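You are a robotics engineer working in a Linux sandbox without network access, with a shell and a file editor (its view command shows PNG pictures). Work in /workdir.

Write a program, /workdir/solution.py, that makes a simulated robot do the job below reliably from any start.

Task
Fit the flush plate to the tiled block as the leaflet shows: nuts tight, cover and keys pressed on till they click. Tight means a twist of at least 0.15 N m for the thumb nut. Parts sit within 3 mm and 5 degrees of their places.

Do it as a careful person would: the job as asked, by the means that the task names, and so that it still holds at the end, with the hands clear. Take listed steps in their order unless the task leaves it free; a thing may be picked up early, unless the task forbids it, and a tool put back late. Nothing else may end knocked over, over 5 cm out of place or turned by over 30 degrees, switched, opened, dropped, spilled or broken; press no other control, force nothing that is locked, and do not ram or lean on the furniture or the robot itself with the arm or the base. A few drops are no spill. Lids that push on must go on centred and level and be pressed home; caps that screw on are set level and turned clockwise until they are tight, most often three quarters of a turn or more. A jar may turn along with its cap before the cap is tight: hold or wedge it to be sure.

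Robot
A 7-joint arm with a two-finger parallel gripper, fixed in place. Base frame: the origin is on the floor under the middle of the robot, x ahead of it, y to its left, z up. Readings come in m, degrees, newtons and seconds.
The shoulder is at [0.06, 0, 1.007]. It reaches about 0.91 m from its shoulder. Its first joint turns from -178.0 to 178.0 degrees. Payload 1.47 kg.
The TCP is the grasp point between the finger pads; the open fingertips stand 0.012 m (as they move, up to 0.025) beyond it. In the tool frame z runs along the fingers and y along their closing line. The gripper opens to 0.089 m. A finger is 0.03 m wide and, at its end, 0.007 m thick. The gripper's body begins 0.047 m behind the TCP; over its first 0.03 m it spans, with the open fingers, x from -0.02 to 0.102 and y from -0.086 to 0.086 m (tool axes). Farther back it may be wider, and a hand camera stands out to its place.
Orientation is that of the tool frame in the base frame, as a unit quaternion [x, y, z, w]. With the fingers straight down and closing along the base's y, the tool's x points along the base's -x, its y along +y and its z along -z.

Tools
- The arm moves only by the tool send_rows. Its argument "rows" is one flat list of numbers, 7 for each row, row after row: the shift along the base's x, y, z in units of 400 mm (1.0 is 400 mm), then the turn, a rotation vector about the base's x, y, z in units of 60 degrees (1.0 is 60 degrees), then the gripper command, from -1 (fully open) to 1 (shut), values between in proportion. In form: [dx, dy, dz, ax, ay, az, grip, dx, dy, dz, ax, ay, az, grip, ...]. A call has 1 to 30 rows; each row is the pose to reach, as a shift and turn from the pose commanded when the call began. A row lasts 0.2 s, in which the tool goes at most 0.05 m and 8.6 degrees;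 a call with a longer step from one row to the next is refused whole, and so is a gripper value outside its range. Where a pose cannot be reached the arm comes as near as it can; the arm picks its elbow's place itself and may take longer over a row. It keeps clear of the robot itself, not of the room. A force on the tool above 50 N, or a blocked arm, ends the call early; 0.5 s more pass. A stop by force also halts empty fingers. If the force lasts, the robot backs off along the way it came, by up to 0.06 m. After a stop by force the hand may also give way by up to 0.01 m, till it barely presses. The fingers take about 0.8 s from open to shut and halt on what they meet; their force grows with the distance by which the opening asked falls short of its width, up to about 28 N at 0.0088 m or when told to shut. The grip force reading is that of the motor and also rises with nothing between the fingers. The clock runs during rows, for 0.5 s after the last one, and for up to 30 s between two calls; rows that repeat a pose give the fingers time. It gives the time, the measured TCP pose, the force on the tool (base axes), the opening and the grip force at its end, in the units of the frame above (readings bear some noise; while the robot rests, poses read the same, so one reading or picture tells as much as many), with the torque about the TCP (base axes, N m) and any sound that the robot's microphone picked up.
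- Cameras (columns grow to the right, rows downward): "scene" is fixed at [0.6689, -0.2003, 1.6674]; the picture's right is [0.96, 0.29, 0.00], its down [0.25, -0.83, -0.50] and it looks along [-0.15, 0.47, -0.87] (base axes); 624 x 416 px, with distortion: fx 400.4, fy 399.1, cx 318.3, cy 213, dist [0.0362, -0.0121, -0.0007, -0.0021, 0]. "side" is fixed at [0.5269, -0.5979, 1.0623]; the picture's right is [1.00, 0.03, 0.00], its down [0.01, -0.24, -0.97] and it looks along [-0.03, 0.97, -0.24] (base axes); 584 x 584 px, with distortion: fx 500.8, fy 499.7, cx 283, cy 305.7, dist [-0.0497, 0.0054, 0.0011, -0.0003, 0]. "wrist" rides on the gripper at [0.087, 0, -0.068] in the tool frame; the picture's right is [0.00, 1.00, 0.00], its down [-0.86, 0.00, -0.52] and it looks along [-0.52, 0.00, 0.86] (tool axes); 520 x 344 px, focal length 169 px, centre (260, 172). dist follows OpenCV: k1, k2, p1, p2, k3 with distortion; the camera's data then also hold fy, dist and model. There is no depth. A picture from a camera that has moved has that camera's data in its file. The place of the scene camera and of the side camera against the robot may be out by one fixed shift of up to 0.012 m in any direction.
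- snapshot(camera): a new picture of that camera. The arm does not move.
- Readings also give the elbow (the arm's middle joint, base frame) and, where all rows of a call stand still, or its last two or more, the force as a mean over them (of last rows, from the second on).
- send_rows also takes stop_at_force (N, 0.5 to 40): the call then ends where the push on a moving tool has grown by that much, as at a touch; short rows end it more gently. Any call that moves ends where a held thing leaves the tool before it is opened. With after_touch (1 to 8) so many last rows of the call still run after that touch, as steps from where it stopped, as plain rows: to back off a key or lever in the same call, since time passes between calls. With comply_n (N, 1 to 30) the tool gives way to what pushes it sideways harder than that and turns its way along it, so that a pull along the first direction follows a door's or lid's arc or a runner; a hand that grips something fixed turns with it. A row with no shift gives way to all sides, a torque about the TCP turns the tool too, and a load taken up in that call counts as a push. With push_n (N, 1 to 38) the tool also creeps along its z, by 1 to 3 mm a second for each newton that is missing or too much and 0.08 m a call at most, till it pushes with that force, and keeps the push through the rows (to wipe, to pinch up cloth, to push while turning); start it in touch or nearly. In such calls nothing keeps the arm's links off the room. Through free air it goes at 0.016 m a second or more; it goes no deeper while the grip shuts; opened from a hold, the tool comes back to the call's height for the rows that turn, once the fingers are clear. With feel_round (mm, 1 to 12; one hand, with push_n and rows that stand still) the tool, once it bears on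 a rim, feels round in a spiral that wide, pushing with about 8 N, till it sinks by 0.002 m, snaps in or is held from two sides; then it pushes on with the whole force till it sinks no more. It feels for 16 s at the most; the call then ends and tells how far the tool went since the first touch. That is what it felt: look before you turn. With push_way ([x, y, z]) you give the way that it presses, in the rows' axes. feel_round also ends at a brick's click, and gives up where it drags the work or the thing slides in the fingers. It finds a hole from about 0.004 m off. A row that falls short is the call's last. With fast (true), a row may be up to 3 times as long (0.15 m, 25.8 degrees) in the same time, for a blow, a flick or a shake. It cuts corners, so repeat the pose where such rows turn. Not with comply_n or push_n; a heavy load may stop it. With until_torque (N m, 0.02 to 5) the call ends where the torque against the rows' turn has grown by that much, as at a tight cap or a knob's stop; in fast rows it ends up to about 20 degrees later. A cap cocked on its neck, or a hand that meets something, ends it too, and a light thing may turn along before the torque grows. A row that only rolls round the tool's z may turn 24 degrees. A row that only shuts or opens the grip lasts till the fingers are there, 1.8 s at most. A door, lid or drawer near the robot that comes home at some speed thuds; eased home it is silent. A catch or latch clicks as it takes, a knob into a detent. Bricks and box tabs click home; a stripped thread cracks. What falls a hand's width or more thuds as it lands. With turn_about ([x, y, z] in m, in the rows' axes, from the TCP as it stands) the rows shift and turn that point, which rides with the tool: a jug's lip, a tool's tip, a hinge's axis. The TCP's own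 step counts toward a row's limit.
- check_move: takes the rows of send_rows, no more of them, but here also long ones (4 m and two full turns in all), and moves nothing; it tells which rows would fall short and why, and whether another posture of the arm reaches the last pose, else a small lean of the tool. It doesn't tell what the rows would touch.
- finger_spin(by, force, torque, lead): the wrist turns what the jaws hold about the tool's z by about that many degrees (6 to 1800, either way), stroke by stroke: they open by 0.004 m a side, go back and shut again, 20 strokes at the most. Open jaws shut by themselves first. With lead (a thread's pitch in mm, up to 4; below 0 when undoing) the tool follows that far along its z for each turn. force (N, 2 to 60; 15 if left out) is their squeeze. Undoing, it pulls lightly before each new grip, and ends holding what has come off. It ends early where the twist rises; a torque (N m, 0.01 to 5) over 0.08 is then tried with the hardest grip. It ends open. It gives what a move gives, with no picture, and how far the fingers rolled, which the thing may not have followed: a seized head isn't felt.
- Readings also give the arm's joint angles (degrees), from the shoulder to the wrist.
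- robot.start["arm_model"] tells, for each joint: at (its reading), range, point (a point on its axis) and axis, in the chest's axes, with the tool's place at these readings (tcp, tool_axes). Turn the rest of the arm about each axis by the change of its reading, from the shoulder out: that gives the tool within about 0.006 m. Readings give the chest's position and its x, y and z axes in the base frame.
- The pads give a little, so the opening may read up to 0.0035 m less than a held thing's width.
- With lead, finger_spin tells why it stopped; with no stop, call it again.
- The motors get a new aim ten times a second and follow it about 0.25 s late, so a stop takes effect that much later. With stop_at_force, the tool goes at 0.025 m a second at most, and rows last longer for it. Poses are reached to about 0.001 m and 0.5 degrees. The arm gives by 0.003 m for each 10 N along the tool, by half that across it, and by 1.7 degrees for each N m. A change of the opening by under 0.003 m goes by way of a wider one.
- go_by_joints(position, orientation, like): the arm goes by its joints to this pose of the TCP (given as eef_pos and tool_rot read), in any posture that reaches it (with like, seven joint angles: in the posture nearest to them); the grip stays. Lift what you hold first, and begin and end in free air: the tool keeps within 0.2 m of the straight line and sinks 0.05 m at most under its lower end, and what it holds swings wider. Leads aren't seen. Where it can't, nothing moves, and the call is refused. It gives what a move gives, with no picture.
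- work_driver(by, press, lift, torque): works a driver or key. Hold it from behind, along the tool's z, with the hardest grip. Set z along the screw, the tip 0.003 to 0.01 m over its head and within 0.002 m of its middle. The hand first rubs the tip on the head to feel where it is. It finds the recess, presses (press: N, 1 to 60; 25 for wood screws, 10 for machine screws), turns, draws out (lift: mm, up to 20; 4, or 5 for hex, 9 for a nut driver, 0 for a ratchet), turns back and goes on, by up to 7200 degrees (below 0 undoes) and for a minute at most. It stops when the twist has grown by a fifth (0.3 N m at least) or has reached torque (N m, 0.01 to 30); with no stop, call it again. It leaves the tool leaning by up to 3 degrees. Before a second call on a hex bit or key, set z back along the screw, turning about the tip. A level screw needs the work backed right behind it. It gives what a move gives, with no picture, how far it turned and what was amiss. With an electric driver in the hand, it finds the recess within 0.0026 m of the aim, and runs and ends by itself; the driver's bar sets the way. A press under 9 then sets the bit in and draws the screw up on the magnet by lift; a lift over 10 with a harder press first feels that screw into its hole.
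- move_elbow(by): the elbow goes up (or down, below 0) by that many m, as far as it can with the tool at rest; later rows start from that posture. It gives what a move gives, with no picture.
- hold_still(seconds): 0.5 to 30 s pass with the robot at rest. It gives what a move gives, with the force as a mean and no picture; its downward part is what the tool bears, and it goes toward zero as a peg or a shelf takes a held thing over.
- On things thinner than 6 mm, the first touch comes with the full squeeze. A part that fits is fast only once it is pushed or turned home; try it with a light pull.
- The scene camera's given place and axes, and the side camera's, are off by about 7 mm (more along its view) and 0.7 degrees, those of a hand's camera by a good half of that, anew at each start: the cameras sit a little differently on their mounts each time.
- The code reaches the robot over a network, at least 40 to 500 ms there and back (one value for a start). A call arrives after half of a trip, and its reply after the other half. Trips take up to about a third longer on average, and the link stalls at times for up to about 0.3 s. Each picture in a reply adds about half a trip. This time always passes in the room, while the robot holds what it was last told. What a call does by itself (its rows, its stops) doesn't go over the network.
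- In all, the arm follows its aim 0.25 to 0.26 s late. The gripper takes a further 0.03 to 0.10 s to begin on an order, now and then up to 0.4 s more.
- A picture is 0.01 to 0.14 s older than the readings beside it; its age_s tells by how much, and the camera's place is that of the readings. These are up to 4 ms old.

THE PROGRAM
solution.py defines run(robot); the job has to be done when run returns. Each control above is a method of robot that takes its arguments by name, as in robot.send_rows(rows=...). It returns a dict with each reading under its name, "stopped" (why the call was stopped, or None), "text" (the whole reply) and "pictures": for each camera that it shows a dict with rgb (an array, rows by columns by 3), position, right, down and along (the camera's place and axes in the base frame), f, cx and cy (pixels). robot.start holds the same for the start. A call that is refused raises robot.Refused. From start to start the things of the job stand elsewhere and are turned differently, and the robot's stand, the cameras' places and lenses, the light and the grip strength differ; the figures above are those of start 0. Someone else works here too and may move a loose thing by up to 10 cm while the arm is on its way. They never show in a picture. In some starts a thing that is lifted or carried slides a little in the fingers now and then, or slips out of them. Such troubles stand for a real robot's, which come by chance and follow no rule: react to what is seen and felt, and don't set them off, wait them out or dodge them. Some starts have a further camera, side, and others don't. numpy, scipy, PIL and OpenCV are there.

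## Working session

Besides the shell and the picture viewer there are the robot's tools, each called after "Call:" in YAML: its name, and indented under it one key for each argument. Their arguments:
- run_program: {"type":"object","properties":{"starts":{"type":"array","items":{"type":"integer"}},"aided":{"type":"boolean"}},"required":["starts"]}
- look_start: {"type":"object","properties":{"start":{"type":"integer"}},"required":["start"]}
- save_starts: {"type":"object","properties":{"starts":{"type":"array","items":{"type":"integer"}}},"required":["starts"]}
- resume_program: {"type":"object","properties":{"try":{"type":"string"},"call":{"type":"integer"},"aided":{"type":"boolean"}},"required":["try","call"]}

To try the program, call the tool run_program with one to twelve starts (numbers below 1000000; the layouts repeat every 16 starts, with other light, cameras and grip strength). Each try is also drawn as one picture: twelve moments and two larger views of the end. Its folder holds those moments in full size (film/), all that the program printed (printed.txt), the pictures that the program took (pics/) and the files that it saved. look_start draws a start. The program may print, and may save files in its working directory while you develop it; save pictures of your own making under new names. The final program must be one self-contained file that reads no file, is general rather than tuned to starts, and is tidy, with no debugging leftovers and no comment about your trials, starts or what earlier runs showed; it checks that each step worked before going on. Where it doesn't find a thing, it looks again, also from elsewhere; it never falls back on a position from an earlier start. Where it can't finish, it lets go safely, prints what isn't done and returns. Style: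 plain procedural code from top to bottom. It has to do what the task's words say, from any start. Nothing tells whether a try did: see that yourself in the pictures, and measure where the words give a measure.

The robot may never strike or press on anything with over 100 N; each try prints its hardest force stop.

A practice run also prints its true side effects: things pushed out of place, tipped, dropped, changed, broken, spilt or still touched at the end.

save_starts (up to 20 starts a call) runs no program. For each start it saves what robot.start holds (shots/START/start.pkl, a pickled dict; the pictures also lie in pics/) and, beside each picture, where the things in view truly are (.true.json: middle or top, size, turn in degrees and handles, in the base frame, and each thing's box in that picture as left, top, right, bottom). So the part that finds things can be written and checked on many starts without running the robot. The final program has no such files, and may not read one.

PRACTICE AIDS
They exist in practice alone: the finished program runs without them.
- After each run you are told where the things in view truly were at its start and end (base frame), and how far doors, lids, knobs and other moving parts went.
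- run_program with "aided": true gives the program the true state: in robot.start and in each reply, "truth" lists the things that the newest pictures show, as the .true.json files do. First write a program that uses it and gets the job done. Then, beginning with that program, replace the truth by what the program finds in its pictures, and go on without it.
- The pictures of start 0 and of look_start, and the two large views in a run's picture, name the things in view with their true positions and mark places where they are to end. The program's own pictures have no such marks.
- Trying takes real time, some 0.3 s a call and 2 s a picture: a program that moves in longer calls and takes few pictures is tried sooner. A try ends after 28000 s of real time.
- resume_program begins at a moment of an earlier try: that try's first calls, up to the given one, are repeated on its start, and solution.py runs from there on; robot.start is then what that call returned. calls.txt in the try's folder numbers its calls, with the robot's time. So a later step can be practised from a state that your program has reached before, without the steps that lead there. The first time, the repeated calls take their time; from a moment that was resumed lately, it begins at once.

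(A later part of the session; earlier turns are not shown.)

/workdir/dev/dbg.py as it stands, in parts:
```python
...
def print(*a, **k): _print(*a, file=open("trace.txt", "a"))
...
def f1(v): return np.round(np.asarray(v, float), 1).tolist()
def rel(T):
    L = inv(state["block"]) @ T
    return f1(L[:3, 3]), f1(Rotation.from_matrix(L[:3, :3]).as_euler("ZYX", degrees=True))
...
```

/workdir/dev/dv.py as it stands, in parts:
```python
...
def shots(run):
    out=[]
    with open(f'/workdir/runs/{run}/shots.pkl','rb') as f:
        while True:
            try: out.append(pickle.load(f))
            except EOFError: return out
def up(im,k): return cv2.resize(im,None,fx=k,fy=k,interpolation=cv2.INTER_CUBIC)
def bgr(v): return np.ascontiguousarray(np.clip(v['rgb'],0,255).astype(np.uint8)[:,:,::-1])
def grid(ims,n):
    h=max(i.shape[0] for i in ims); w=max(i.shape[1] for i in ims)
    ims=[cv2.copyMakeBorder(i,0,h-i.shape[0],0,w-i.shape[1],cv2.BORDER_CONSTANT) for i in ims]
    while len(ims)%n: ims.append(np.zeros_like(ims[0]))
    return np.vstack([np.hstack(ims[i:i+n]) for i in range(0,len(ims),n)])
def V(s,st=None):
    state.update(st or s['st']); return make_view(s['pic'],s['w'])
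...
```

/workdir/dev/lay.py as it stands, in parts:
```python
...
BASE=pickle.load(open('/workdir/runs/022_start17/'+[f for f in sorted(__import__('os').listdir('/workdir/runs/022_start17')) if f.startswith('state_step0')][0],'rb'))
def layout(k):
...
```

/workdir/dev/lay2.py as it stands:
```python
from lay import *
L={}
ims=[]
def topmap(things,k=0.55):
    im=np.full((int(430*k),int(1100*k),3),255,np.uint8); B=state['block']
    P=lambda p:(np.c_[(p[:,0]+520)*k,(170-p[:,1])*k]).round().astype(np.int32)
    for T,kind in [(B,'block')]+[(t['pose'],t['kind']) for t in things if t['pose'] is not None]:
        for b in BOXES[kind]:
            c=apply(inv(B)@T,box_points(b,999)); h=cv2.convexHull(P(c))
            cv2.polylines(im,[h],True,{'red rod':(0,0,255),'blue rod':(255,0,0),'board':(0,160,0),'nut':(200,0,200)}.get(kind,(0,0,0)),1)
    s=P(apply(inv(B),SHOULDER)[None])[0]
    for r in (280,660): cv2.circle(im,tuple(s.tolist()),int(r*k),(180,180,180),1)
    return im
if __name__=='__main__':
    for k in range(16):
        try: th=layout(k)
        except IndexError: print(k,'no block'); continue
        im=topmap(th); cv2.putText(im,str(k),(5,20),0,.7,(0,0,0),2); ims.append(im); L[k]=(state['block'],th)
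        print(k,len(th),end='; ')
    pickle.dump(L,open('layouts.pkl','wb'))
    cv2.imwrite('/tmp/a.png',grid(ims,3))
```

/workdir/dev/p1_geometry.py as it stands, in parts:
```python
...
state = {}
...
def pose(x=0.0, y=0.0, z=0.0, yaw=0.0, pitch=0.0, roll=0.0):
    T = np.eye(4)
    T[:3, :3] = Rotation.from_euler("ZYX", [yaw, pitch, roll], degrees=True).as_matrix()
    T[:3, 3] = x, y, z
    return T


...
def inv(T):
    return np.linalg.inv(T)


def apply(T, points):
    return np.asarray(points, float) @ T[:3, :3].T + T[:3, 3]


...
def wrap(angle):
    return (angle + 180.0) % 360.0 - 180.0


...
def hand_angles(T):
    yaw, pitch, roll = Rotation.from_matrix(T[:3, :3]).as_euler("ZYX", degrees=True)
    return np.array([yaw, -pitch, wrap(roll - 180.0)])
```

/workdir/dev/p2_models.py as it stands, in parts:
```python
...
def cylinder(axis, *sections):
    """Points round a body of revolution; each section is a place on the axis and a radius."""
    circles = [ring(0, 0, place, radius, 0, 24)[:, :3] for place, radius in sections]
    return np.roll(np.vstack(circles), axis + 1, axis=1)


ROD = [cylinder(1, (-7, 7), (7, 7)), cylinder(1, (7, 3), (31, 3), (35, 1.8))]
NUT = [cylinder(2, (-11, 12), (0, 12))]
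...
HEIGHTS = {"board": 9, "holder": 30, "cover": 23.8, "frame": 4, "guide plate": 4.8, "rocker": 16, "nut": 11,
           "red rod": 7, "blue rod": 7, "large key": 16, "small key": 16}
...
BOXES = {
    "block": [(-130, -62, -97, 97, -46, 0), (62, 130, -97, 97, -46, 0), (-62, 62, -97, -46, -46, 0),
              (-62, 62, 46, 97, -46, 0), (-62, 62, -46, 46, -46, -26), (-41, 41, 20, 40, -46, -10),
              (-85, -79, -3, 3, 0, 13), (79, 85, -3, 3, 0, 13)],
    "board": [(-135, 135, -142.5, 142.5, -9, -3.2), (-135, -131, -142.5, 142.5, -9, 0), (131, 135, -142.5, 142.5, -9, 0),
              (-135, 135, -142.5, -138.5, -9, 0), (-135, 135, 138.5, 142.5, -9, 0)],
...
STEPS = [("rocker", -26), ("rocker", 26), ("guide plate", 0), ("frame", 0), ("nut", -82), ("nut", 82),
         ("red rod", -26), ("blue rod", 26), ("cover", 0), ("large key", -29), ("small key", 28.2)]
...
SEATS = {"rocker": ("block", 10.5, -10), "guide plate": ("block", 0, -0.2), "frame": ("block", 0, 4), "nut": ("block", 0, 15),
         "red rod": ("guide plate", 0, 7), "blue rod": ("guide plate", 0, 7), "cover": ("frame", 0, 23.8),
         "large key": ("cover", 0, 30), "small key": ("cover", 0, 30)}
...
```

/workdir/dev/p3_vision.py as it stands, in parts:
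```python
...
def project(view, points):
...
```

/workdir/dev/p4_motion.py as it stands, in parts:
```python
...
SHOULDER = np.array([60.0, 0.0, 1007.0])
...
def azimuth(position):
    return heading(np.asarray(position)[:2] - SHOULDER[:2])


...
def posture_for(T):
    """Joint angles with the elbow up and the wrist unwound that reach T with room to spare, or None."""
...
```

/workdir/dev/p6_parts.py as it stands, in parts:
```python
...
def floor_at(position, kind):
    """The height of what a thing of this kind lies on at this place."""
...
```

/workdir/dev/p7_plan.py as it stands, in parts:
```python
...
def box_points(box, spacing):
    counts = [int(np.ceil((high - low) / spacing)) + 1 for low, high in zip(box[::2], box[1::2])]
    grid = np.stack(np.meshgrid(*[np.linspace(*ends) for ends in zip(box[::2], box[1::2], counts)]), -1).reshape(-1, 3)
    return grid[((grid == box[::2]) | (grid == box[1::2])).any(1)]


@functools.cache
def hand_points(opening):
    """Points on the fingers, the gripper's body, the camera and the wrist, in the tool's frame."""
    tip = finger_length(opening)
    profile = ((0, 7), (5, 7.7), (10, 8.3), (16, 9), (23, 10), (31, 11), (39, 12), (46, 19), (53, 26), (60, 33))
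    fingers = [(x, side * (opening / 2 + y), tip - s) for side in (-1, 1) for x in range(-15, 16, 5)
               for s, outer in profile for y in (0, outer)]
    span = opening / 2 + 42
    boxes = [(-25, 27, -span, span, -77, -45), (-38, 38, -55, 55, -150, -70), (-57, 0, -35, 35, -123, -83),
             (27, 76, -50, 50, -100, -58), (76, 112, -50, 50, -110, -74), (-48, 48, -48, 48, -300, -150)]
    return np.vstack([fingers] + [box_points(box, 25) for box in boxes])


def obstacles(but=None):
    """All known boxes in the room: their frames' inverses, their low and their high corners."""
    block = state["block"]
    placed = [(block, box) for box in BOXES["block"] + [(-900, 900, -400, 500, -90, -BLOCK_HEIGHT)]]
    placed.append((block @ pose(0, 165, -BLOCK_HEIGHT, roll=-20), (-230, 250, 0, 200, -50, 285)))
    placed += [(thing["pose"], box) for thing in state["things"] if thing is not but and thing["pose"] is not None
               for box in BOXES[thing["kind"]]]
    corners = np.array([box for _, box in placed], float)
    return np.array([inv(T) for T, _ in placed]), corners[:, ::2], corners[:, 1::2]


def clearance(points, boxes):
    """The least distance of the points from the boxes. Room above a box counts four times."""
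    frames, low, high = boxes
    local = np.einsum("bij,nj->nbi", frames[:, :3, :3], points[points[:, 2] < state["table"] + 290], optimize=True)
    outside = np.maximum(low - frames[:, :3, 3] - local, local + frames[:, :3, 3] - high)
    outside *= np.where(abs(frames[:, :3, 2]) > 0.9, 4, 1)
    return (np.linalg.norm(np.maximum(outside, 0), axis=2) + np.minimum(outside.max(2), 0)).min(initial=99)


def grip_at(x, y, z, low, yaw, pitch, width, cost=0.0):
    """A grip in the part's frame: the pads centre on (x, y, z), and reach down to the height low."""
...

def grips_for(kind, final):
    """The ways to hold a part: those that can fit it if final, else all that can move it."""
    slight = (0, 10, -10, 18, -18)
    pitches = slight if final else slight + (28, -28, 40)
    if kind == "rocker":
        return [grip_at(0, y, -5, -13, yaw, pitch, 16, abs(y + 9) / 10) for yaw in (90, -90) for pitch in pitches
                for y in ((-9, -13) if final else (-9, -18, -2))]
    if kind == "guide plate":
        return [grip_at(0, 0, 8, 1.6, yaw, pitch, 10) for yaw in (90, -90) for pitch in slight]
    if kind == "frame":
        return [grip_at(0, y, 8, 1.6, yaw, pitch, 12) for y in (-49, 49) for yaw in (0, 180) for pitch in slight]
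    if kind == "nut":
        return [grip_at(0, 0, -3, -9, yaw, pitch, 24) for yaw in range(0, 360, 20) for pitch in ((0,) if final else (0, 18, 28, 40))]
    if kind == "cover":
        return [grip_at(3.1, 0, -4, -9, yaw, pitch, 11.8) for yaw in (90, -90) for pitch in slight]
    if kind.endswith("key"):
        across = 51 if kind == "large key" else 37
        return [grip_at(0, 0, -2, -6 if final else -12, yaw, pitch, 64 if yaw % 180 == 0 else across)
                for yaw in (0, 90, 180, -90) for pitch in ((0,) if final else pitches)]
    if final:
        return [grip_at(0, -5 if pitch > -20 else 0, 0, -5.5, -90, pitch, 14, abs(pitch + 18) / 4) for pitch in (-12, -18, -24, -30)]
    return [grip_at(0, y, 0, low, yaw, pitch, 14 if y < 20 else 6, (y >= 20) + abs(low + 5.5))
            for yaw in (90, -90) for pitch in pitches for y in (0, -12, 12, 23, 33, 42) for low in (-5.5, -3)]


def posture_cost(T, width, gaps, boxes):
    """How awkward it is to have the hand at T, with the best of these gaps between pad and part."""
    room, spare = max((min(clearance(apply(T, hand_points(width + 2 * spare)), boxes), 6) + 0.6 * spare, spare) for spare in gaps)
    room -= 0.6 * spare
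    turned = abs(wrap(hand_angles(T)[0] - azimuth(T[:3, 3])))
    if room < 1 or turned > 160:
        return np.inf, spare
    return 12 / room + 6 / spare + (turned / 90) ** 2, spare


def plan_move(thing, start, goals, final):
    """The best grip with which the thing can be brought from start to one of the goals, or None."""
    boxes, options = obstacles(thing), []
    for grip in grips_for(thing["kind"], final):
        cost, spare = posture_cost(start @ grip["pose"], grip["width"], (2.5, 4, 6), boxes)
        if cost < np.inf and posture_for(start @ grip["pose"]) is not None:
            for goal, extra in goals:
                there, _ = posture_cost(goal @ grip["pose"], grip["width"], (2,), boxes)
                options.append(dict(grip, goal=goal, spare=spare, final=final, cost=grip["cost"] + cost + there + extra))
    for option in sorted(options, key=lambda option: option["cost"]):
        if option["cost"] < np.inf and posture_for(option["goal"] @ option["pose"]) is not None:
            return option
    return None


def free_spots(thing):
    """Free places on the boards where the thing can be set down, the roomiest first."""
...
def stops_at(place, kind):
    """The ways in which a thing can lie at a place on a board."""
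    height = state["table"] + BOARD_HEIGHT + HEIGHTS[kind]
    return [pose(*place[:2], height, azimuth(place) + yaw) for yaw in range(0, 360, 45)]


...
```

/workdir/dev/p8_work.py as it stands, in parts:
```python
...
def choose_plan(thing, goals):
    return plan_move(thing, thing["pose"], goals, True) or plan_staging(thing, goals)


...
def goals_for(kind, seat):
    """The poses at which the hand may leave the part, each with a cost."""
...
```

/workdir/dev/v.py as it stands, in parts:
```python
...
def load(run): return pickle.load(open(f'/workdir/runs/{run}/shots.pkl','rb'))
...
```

View /tmp/a.png

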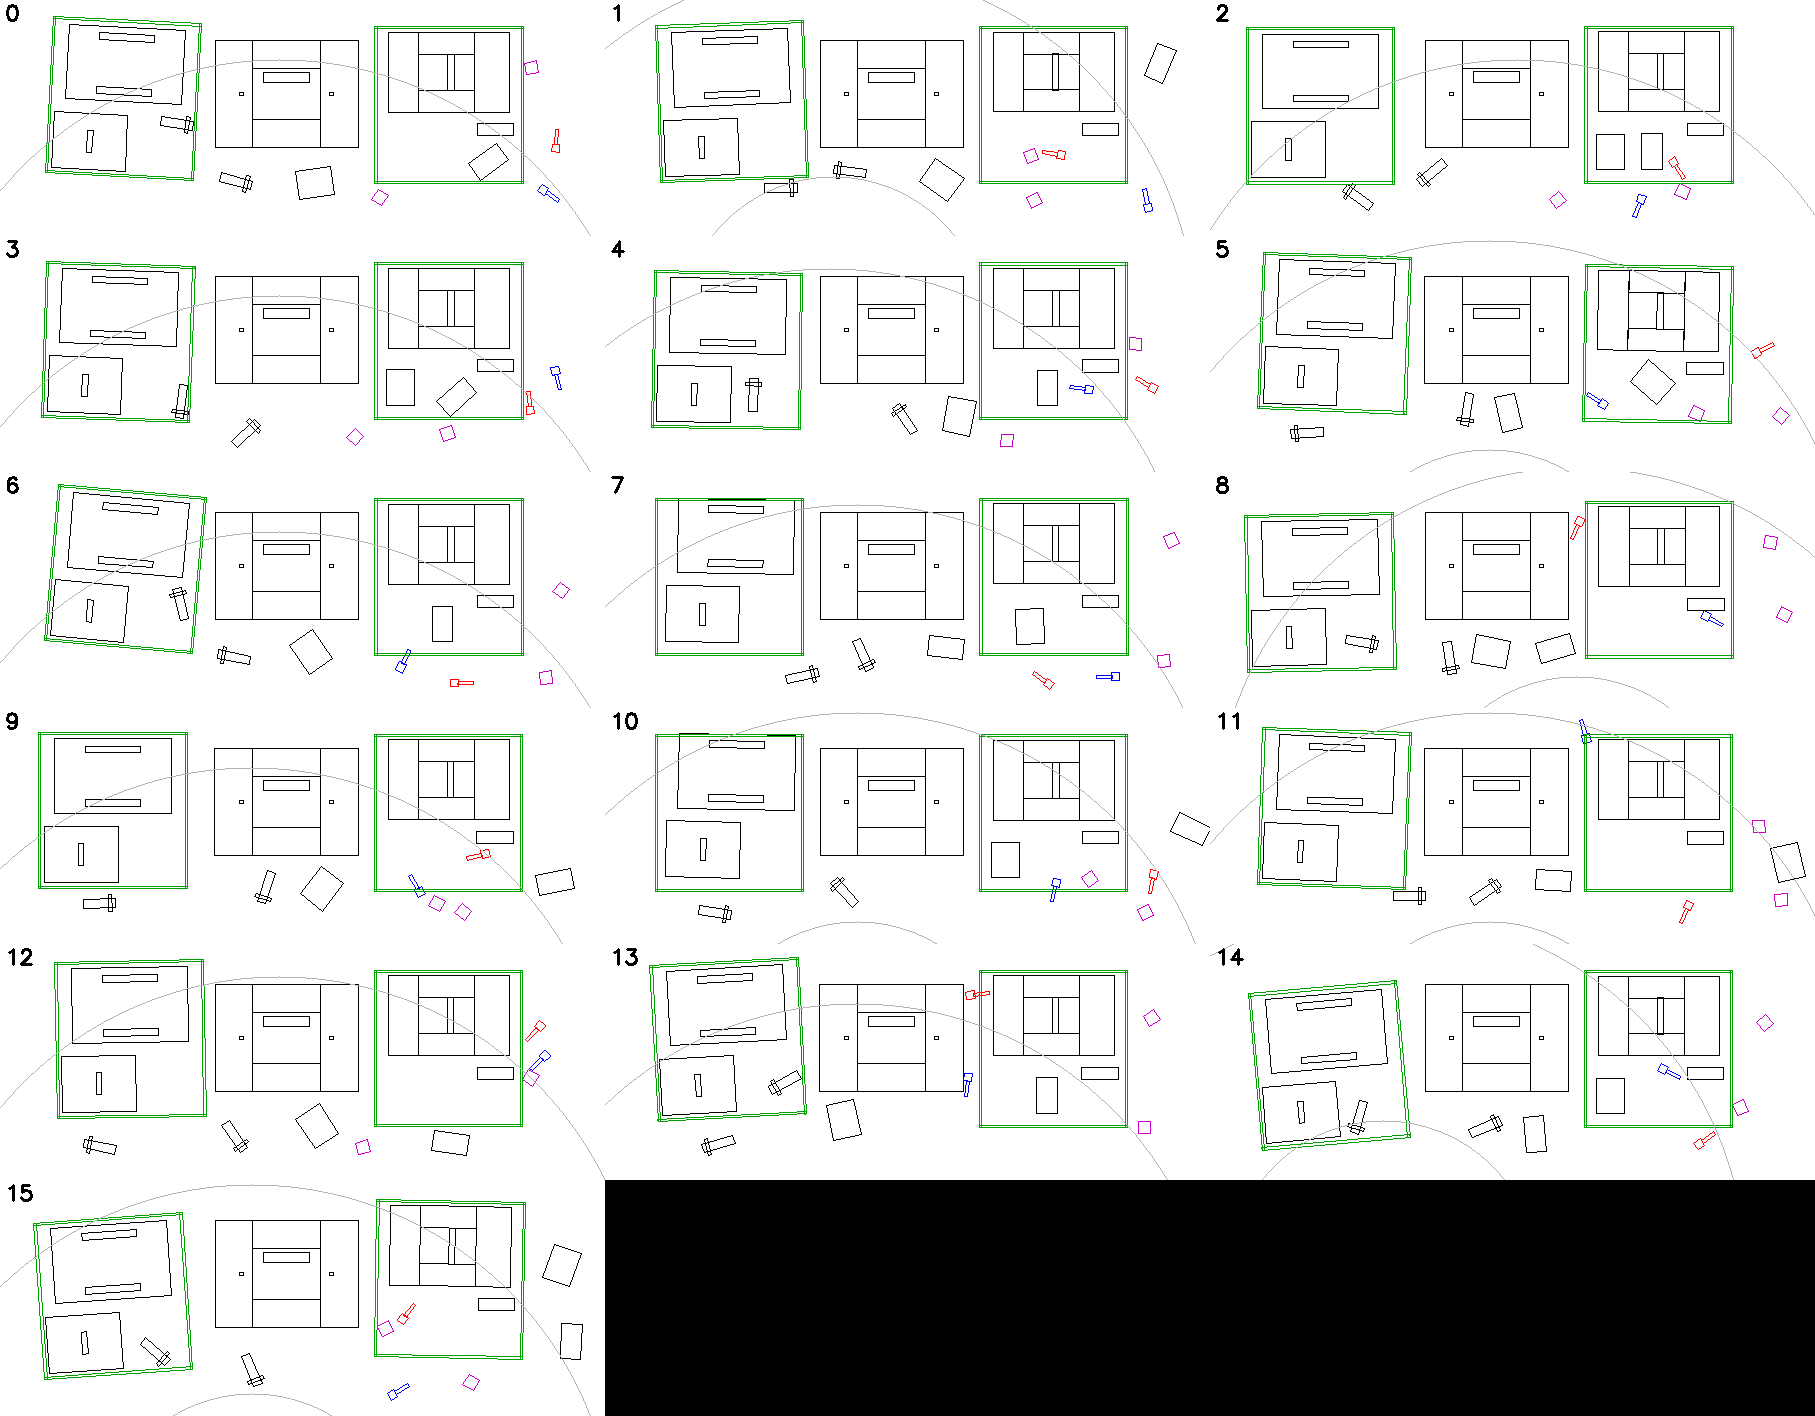

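```bash
cd /workdir/dev; python3 - <<'E'
s=open('p7_plan.py').read()
a=s.index('def grips_for'); b=s.index('def posture_cost')
new='''@functools.cache
def grips_for(kind, final):
    """The ways to hold a part: those that can fit it if final, else all that can move it."""
    slight = (0, 10, -10, 18, -18)
    pitches = slight if final else slight + (28, -28, 40)
    if kind == "rocker":
        return [grip_at(0, y, z, low, yaw, pitch, 16, abs(y + 9) / 10 + z / 1.5 + 3.4) for yaw in (90, -90) for pitch in pitches
                for y in ((-9, -13) if final else (-9, -18, -2)) for z, low in ((-5, -13), (-1, -6))]
    if kind == "guide plate":
        return [grip_at(0, 0, 8, 1.6, yaw, pitch, 10) for yaw in (90, -90) for pitch in slight]
    if kind == "frame":
        return [grip_at(0, y, 8, 1.6, yaw, pitch, 12) for y in (-49, 49) for yaw in (0, 180) for pitch in slight]
    if kind == "cover":
        return [grip_at(3.1, 0, -4, -9, yaw, pitch, 11.8) for yaw in (90, -90) for pitch in slight]
    if kind == "nut":
        ways = [(0, 0, -9)] if final else [(0, 0, -9), (9, 0, -9), (-9, 0, -9), (0, 0, -4.5), (0, 18, -9), (4, 18, -9), (0, 28, -9),
                                           (0, 40, -9), (0, -18, -9), (0, 18, -5), (0, 35, -5)]
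        return [grip_at(*apply(pose(yaw=yaw), (aside, 0, low / 3)), low, yaw, pitch, 24, abs(aside) / 9 + low / 2 + 4.5)
                for yaw in range(0, 360, 15) for aside, pitch, low in ways]
    if kind.endswith("key"):
        across = 51 if kind == "large key" else 37
        return [grip_at(0, 0, -2, low, yaw, pitch, 64 if yaw % 180 == 0 else across, low / 6 + 2)
                for yaw in (0, 90, 180, -90) for pitch in ((0,) if final else pitches) for low in ((-6,) if final else (-12, -6))]
    if final:
        return [grip_at(0, -5 if pitch > -20 else 0, 0, -5.5, -90, pitch, 14, abs(pitch + 18) / 4) for pitch in (-12, -18, -24, -30)]
    by_sides = [grip_at(0, y, 0, low, yaw, pitch, 14 if y < 20 else 6, (y >= 20) + abs(low + 5.5))
                for yaw in (90, -90) for pitch in pitches for y in (0, -12, 12, 23, 33, 42) for low in (-5.5, -3)]
    by_ends = [grip_at(x, 0, 5, 3, yaw, 0, 14, 8 + abs(x) / 5) for yaw in (0, 180) for x in (0, 6, -6, 10, -10)]
    return by_sides + [dict(grip, pose=pose(pitch=turn) @ grip["pose"], cost=grip["cost"] + abs(turn) / 8)
                       for grip in by_ends for turn in (0, 12, -12, 25, -25)]


'''
open('p7_plan.py','w').write(s[:a]+new+s[b:])
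E
(python3 lay.py 0 1 2 3 4 5 6 7 > /tmp/o1 &  python3 lay.py 8 9 10 11 12 13 14 15 > /tmp/o2; wait); cat /tmp/o1 /tmp/o2
```

```text
0 roc:10 roc:10 gui:8 fra:9 nut:8 nut:S22(7s) red:21 red:S28(6s) blu:20 blu:20 cov:9 lar:11 sma:11
1 roc:10 roc:14 gui:8 fra:9 nut:8 nut:8 red:20 red:22 blu:23 blu:23 cov:9 lar:10 sma:S21
2 roc:10 roc:9 gui:8 fra:9 nut:8 nut:S17(8s) red:S29(4s) red:S30(5s) blu:18 blu:S29(5s) cov:9 lar:10 sma:11
3 roc:9 roc:14 gui:8 fra:9 nut:8 nut:8 red:S36(3s) red:S36(3s) blu:S27(6s) blu:21 cov:9 lar:11 sma:11
4 roc:9 roc:9 gui:8 fra:9 nut:8 nut:S19(8s) red:S28(5s) red:23 blu:19 blu:20 cov:9 lar:11 sma:11
5 roc:S19(4s) roc:9 gui:8 fra:9 nut:S18(9s) nut:8 red:S31(5s) red:S30(5s) blu:23 blu:S32(6s) cov:9 lar:11 sma:12
6 roc:10 roc:9 gui:8 fra:9 nut:S18(10s) nut:8 red:20 red:19 blu:S28(4s) blu:S28(3s) cov:9 lar:11 sma:11
7 roc:11 roc:10 gui:8 fra:9 nut:S20(9s) nut:8 red:21 red:22 blu:20 blu:23 cov:9 lar:11 sma:10
8 roc:11 roc:11 gui:8 fra:9 nut:8 nut:8 red:S41(3s) red:FAIL([140.3, 55.2, -39.2], [-24.0, 0.0, 1.0])(16s) blu:S35(4s) blu:29 cov:9 lar:10 sma:10
9 roc:S19(4s) roc:11 gui:8 fra:9 nut:14 nut:8 red:S30(5s) red:22 blu:20 blu:19 cov:9 lar:11 sma:11
10 roc:9 roc:11 gui:8 fra:9 nut:S17(11s) nut:8 red:22 red:23 blu:21 blu:24 cov:9 lar:11 sma:S20
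11 roc:9 roc:13 gui:8 fra:9 nut:8 nut:8 red:22 red:25 blu:S32(4s) blu:S33(4s) cov:9 lar:11 sma:10
12 roc:12 roc:9 gui:8 fra:9 nut:8 nut:FAIL([444.1, -72.1, -35.0], [-32.0, 0.0, 0.0])(34s) red:S29(4s) red:S32(4s) blu:S29(4s) blu:S32(4s) cov:9 lar:11 sma:11
13 roc:11 roc:9 gui:8 fra:10 nut:S21(9s) nut:8 red:S32 red:S31 blu:S41 blu:S41 cov:9 lar:10 sma:11
14 roc:9 roc:11 gui:8 fra:9 nut:S19(7s) nut:S21(9s) red:S31(4s) red:S31(4s) blu:S33(4s) blu:S30(4s) cov:10 lar:10 sma:10
15 roc:12 roc:12 gui:8 fra:9 nut:S18(9s) nut:8 red:S31(5s) red:21 blu:S31(5s) blu:22 cov:9 lar:S21 sma:11
```

```bash
cd /workdir/dev; cat > t12.py <<'E'
from lay import *
def diag(th):
    boxes=obstacles(th); out=[]
    for g in grips_for(th['kind'],False):
        T=th['pose']@g['pose']
        c=clearance(apply(T,hand_points(g['width']+5)),boxes)
        out.append((round(c,1),posture_for(T) is not None,round(wrap(hand_angles(T)[0]-azimuth(T[:3,3]))),f1(hand_angles(g['pose'])),f1(g['pose'][:3,3])))
    out.sort(key=lambda o:-o[0])
    for o in out[:4]+[o for o in out if o[1]][:5]: print(o)
th=layout(12); n=[t for t in th if t['kind']=='nut' and rel(t['pose'])[0][0]>400][0]; print(np.linalg.norm(n['pose'][:2,3]-SHOULDER[:2])); diag(n)
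th=layout(8); n=[t for t in th if t['kind']=='red rod'][0]; diag(n)
ims=[]
for run,k,kind,sel in (('009_start28',12,'nut',lambda p:p[0]>400),('009_start24',8,'red rod',lambda p:1),('009_start29',13,'red rod',lambda p:1),('009_start29',13,'blue rod',lambda p:1)):
    th=layout(k); n=[t for t in th if t['kind']==kind and sel(rel(t['pose'])[0])][0]; c=n['pose'][:3,3]
    Vs=[V(s) for s in shots(run) if s['tag']]
    for v in sorted(Vs,key=lambda v:np.linalg.norm(v['camera'][:3,3]-c))[:2]:
        p=project(v,c); ims.append(cv2.getRectSubPix(up(bgr(v),4),(440,440),(float(p[0]*4),float(p[1]*4))))
cv2.imwrite('/tmp/a.png',grid(ims,4))
E
python3 t12.py
```

```text
659.128212110512
(np.float64(2.4), True, -18, [60.0, 35.0, 0.0], [-1.6, -2.8, 24.0])
(np.float64(1.1), True, -33, [45.0, 35.0, 0.0], [-2.3, -2.3, 24.0])
(np.float64(0.6), False, 162, [-120.0, 35.0, -0.0], [1.6, 2.8, 24.0])
(np.float64(0.3), False, -153, [-75.0, 18.0, 0.0], [0.5, -1.9, 23.3])
(np.float64(2.4), True, -18, [60.0, 35.0, 0.0], [-1.6, -2.8, 24.0])
(np.float64(1.1), True, -33, [45.0, 35.0, 0.0], [-2.3, -2.3, 24.0])
(np.float64(0.1), True, 57, [135.0, 35.0, 0.0], [2.3, -2.3, 24.0])
(np.float64(0.1), True, 72, [150.0, 35.0, 0.0], [2.8, -1.6, 24.0])
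(np.float64(0.0), True, 57, [135.0, 18.0, 0.0], [-1.4, 1.4, 23.3])
(np.float64(3.7), True, 67, [0.0, -0.0, 0.0], [-6.0, 0.0, 28.0])
(np.float64(3.7), True, 68, [0.0, -0.0, 0.0], [-10.0, 0.0, 28.0])
(np.float64(3.7), True, -113, [180.0, -0.0, 0.0], [-6.0, -0.0, 28.0])
(np.float64(3.7), True, -112, [180.0, -0.0, 0.0], [-10.0, -0.0, 28.0])
(np.float64(3.7), True, 67, [0.0, -0.0, 0.0], [-6.0, 0.0, 28.0])
(np.float64(3.7), True, 68, [0.0, -0.0, 0.0], [-10.0, 0.0, 28.0])
(np.float64(3.7), True, -113, [180.0, -0.0, 0.0], [-6.0, -0.0, 28.0])
(np.float64(3.7), True, -112, [180.0, -0.0, 0.0], [-10.0, -0.0, 28.0])
(np.float64(2.2), True, 67, [0.0, -12.0, 0.0], [-4.0, 0.0, 29.4])
```

View /tmp/a.png

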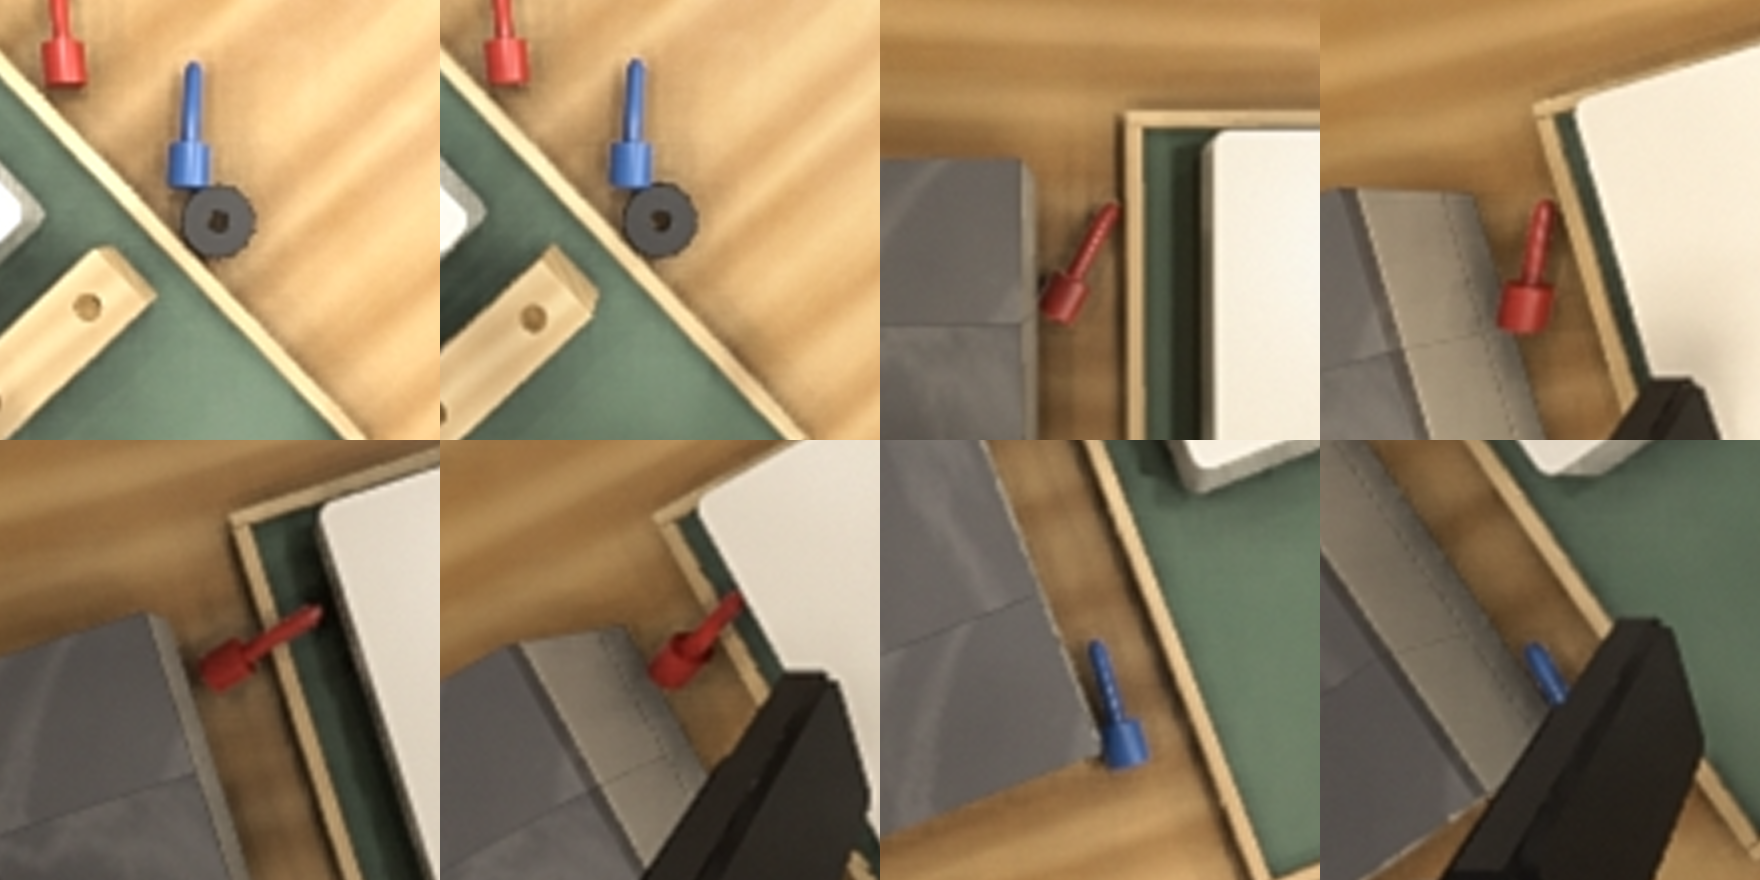

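```bash
cd /workdir/dev; cat > t13.py <<'E'
from lay import *
th=layout(12); n=[t for t in th if t['kind']=='nut' and rel(t['pose'])[0][0]>400][0]
for t in th:
    if t['kind']=='frame': t.update(pose=state['block']@pose(0,0,4),fitted=True)
seat=state['block']@pose(82,0,15); goals=goals_for('nut',seat)
for place in free_spots(n)[:40:8]:
    onward = [(stop, plan_move(n, stop, goals, True)) for stop in stops_at(place, 'nut')]
    print(f1(apply(inv(state['block']),place)),[m and round(m['cost']) for _,m in onward])
boxes=obstacles(n)
for g in grips_for('nut',False):
    c=posture_cost(n['pose']@g['pose'],24,(2.5,4,6),boxes)
    if c[0]<1e9: print(c,posture_for(n['pose']@g['pose']))
print([ (round(clearance(apply(n['pose']@g['pose'],hand_points(24+2*s)),boxes),1)) for g in grips_for('nut',False) if f1(hand_angles(g['pose']))[:2]==[60,35] for s in (2.5,4,6)])
E
python3 t13.py
```

```text
[204.9, -119.1, -37.0] [8, 8, 8, 8, 8, 8, 8, 8]
[244.9, -99.1, -37.0] [8, 8, 8, 8, 8, 8, 8, 8]
[-192.5, -60.5, -37.0] [8, 8, 8, 8, 8, 8, 8, 8]
[-193.9, 19.4, -37.0] [8, 8, 8, 8, 8, 8, 8, 8]
[204.9, -79.1, -37.0] [8, 8, 8, 8, 8, 8, 8, 8]
[np.float64(2.4), np.float64(1.6), np.float64(0.5)]
```

```bash
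cd /workdir/dev; python3 - <<'E'
s=open('p7_plan.py').read()
a=s.index('def posture_cost'); b=s.index('def plan_move')
new='''def posture_cost(T, width, gaps, boxes):
    """How awkward it is to have the hand at T, and the best of these gaps between pad and part."""
    turned = abs(wrap(hand_angles(T)[0] - azimuth(T[:3, 3])))
    costs = [(np.inf, 0)]
    for spare in gaps if turned < 160 else ():
        room = clearance(apply(T, hand_points(width + 2 * spare)), boxes)
        if room < 1:
            break
        costs.append((12 / min(room, 6) + 6 / spare + (turned / 90) ** 2, spare))
    return min(costs)


'''
s=s[:a]+new+s[b:]
s=s.replace('''    by_sides = [grip_at(0, y, 0, low, yaw, pitch, 14 if y < 20 else 6, (y >= 20) + abs(low + 5.5))
                for yaw in (90, -90) for pitch in pitches for y in (0, -12, 12, 23, 33, 42) for low in (-5.5, -3)]
    by_ends = [grip_at(x, 0, 5, 3, yaw, 0, 14, 8 + abs(x) / 5) for yaw in (0, 180) for x in (0, 6, -6, 10, -10)]
    return by_sides + [dict(grip, pose=pose(pitch=turn) @ grip["pose"], cost=grip["cost"] + abs(turn) / 8)
                       for grip in by_ends for turn in (0, 12, -12, 25, -25)]
''','''    by_sides = [grip_at(0, y, 0, low, yaw, pitch, 14 if y < 20 else 6, (y >= 20) + abs(low + 5.5))
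                for yaw in (90, -90) for pitch in pitches for y in (0, -12, 12, 23, 33, 42) for low in (-5.5, -3)]
    by_ends = [grip_at(*apply(pose(yaw=yaw + skew), (aside, 0, 5)), 3, yaw + skew, 0, 14 + abs(skew) / 6, 8 + abs(aside) / 5 + abs(skew) / 3)
               for yaw in (0, 180) for skew in (0, 12, -12, 24, -24) for aside in (0, 6, -6, 10, -10)]
    return by_sides + [dict(grip, pose=pose(pitch=turn) @ grip["pose"], cost=grip["cost"] + abs(turn) / 8)
                       for grip in by_ends for turn in (0, 18, -18)]
''')
open('p7_plan.py','w').write(s)
E
cat > stress.py <<'E'
from lay import *
import copy
L=pickle.load(open('layouts.pkl','rb')); rng=np.random.default_rng(int(sys.argv[1])); state.update(BASE)
kinds=sys.argv[3].split(',')
from lay2 import topmap
bad=[];N=0
for it in range(int(sys.argv[2])):
    B,things=copy.deepcopy(L[rng.integers(16)]); state.update(block=B,things=things,table=740.,held=None)
    kind=kinds[it%len(kinds)]; i=[k for k,_ in STEPS].index(kind)
    for k,x in STEPS[:i]:
        t=[t for t in things if t['kind']==k and not t['fitted']][0]; t.update(fitted=True,pose=B@pose(x,SEATS[k][1],SEATS[k][2],roll=-90*k.endswith('rod')))
    th=[t for t in things if t['kind']==kind and not t['fitted']][0]; boxes=obstacles(th)
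    pts=np.vstack(ROD) if kind.endswith('rod') else np.vstack(NUT) if kind=='nut' else np.vstack([box_points(b,4) for b in BOXES[kind]])
    if kind.endswith('rod'): pts=np.vstack([pts,cylinder(1,*[(y,3) for y in range(10,31,3)])])
    while True:
        p=apply(B,(rng.uniform(*((-330,-30) if kind=='rocker' else (60,520))),rng.uniform(-215,130),0))
        if not 260<np.linalg.norm(p[:2]-SHOULDER[:2])<770: continue
        f=floor_at(p,kind)
        if f>750: continue
        T=pose(*p[:2],f+HEIGHTS[kind]+1.3,rng.uniform(0,360))
        c=clearance(apply(T,pts),boxes); T[2,3]-=1.3
        if 0<c<5: break
    th['pose']=T; x=STEPS[i][1]; seat=B@pose(x,SEATS[kind][1],SEATS[kind][2],roll=-90*kind.endswith('rod'))
    try: p=choose_plan(th,goals_for(kind,seat)); print('.' if p['final'] else 's',end='',flush=True)
    except Trouble:
        print('F',end='',flush=True); im=topmap(things); q=rel(T)[0]; cv2.circle(im,(int((q[0]+520)*.55),int((170-q[1])*.55)),22,(0,140,255),2); bad.append(im)
print()
if bad: cv2.imwrite('/tmp/bad%s.png'%sys.argv[1],grid(bad,3))
E
export OMP_NUM_THREADS=1; (python3 lay.py 8 12 13; timeout 500 python3 stress.py 1 60 "red rod") > /tmp/o1 2>&1 & timeout 550 python3 stress.py 2 60 "nut,rocker,large key" > /tmp/o2 2>&1; wait; cat /tmp/o1 /tmp/o2
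```

```text
8 roc:11 roc:11 gui:8 fra:9 nut:8 nut:8 red:S41 red:S50 blu:S35(3s) blu:29 cov:9 lar:10 sma:10
12 roc:12 roc:9 gui:8 fra:9 nut:8 nut:S27(6s) red:S29(5s) red:S32(4s) blu:S29(5s) blu:S32(5s) cov:9 lar:11 sma:11
13 roc:11 roc:9 gui:8 fra:10 nut:S21(9s) nut:8 red:S32 red:S31 blu:S41 blu:S41 cov:9 lar:10 sma:11
ssssss..s.ss..sss.ssssssss..ssss.ssss..s.ssssssss..ssFs.ssss
F.....s..s..s.ss..F..s....sF..s.ssF..Fs....s.ss.F.....s..s..
```

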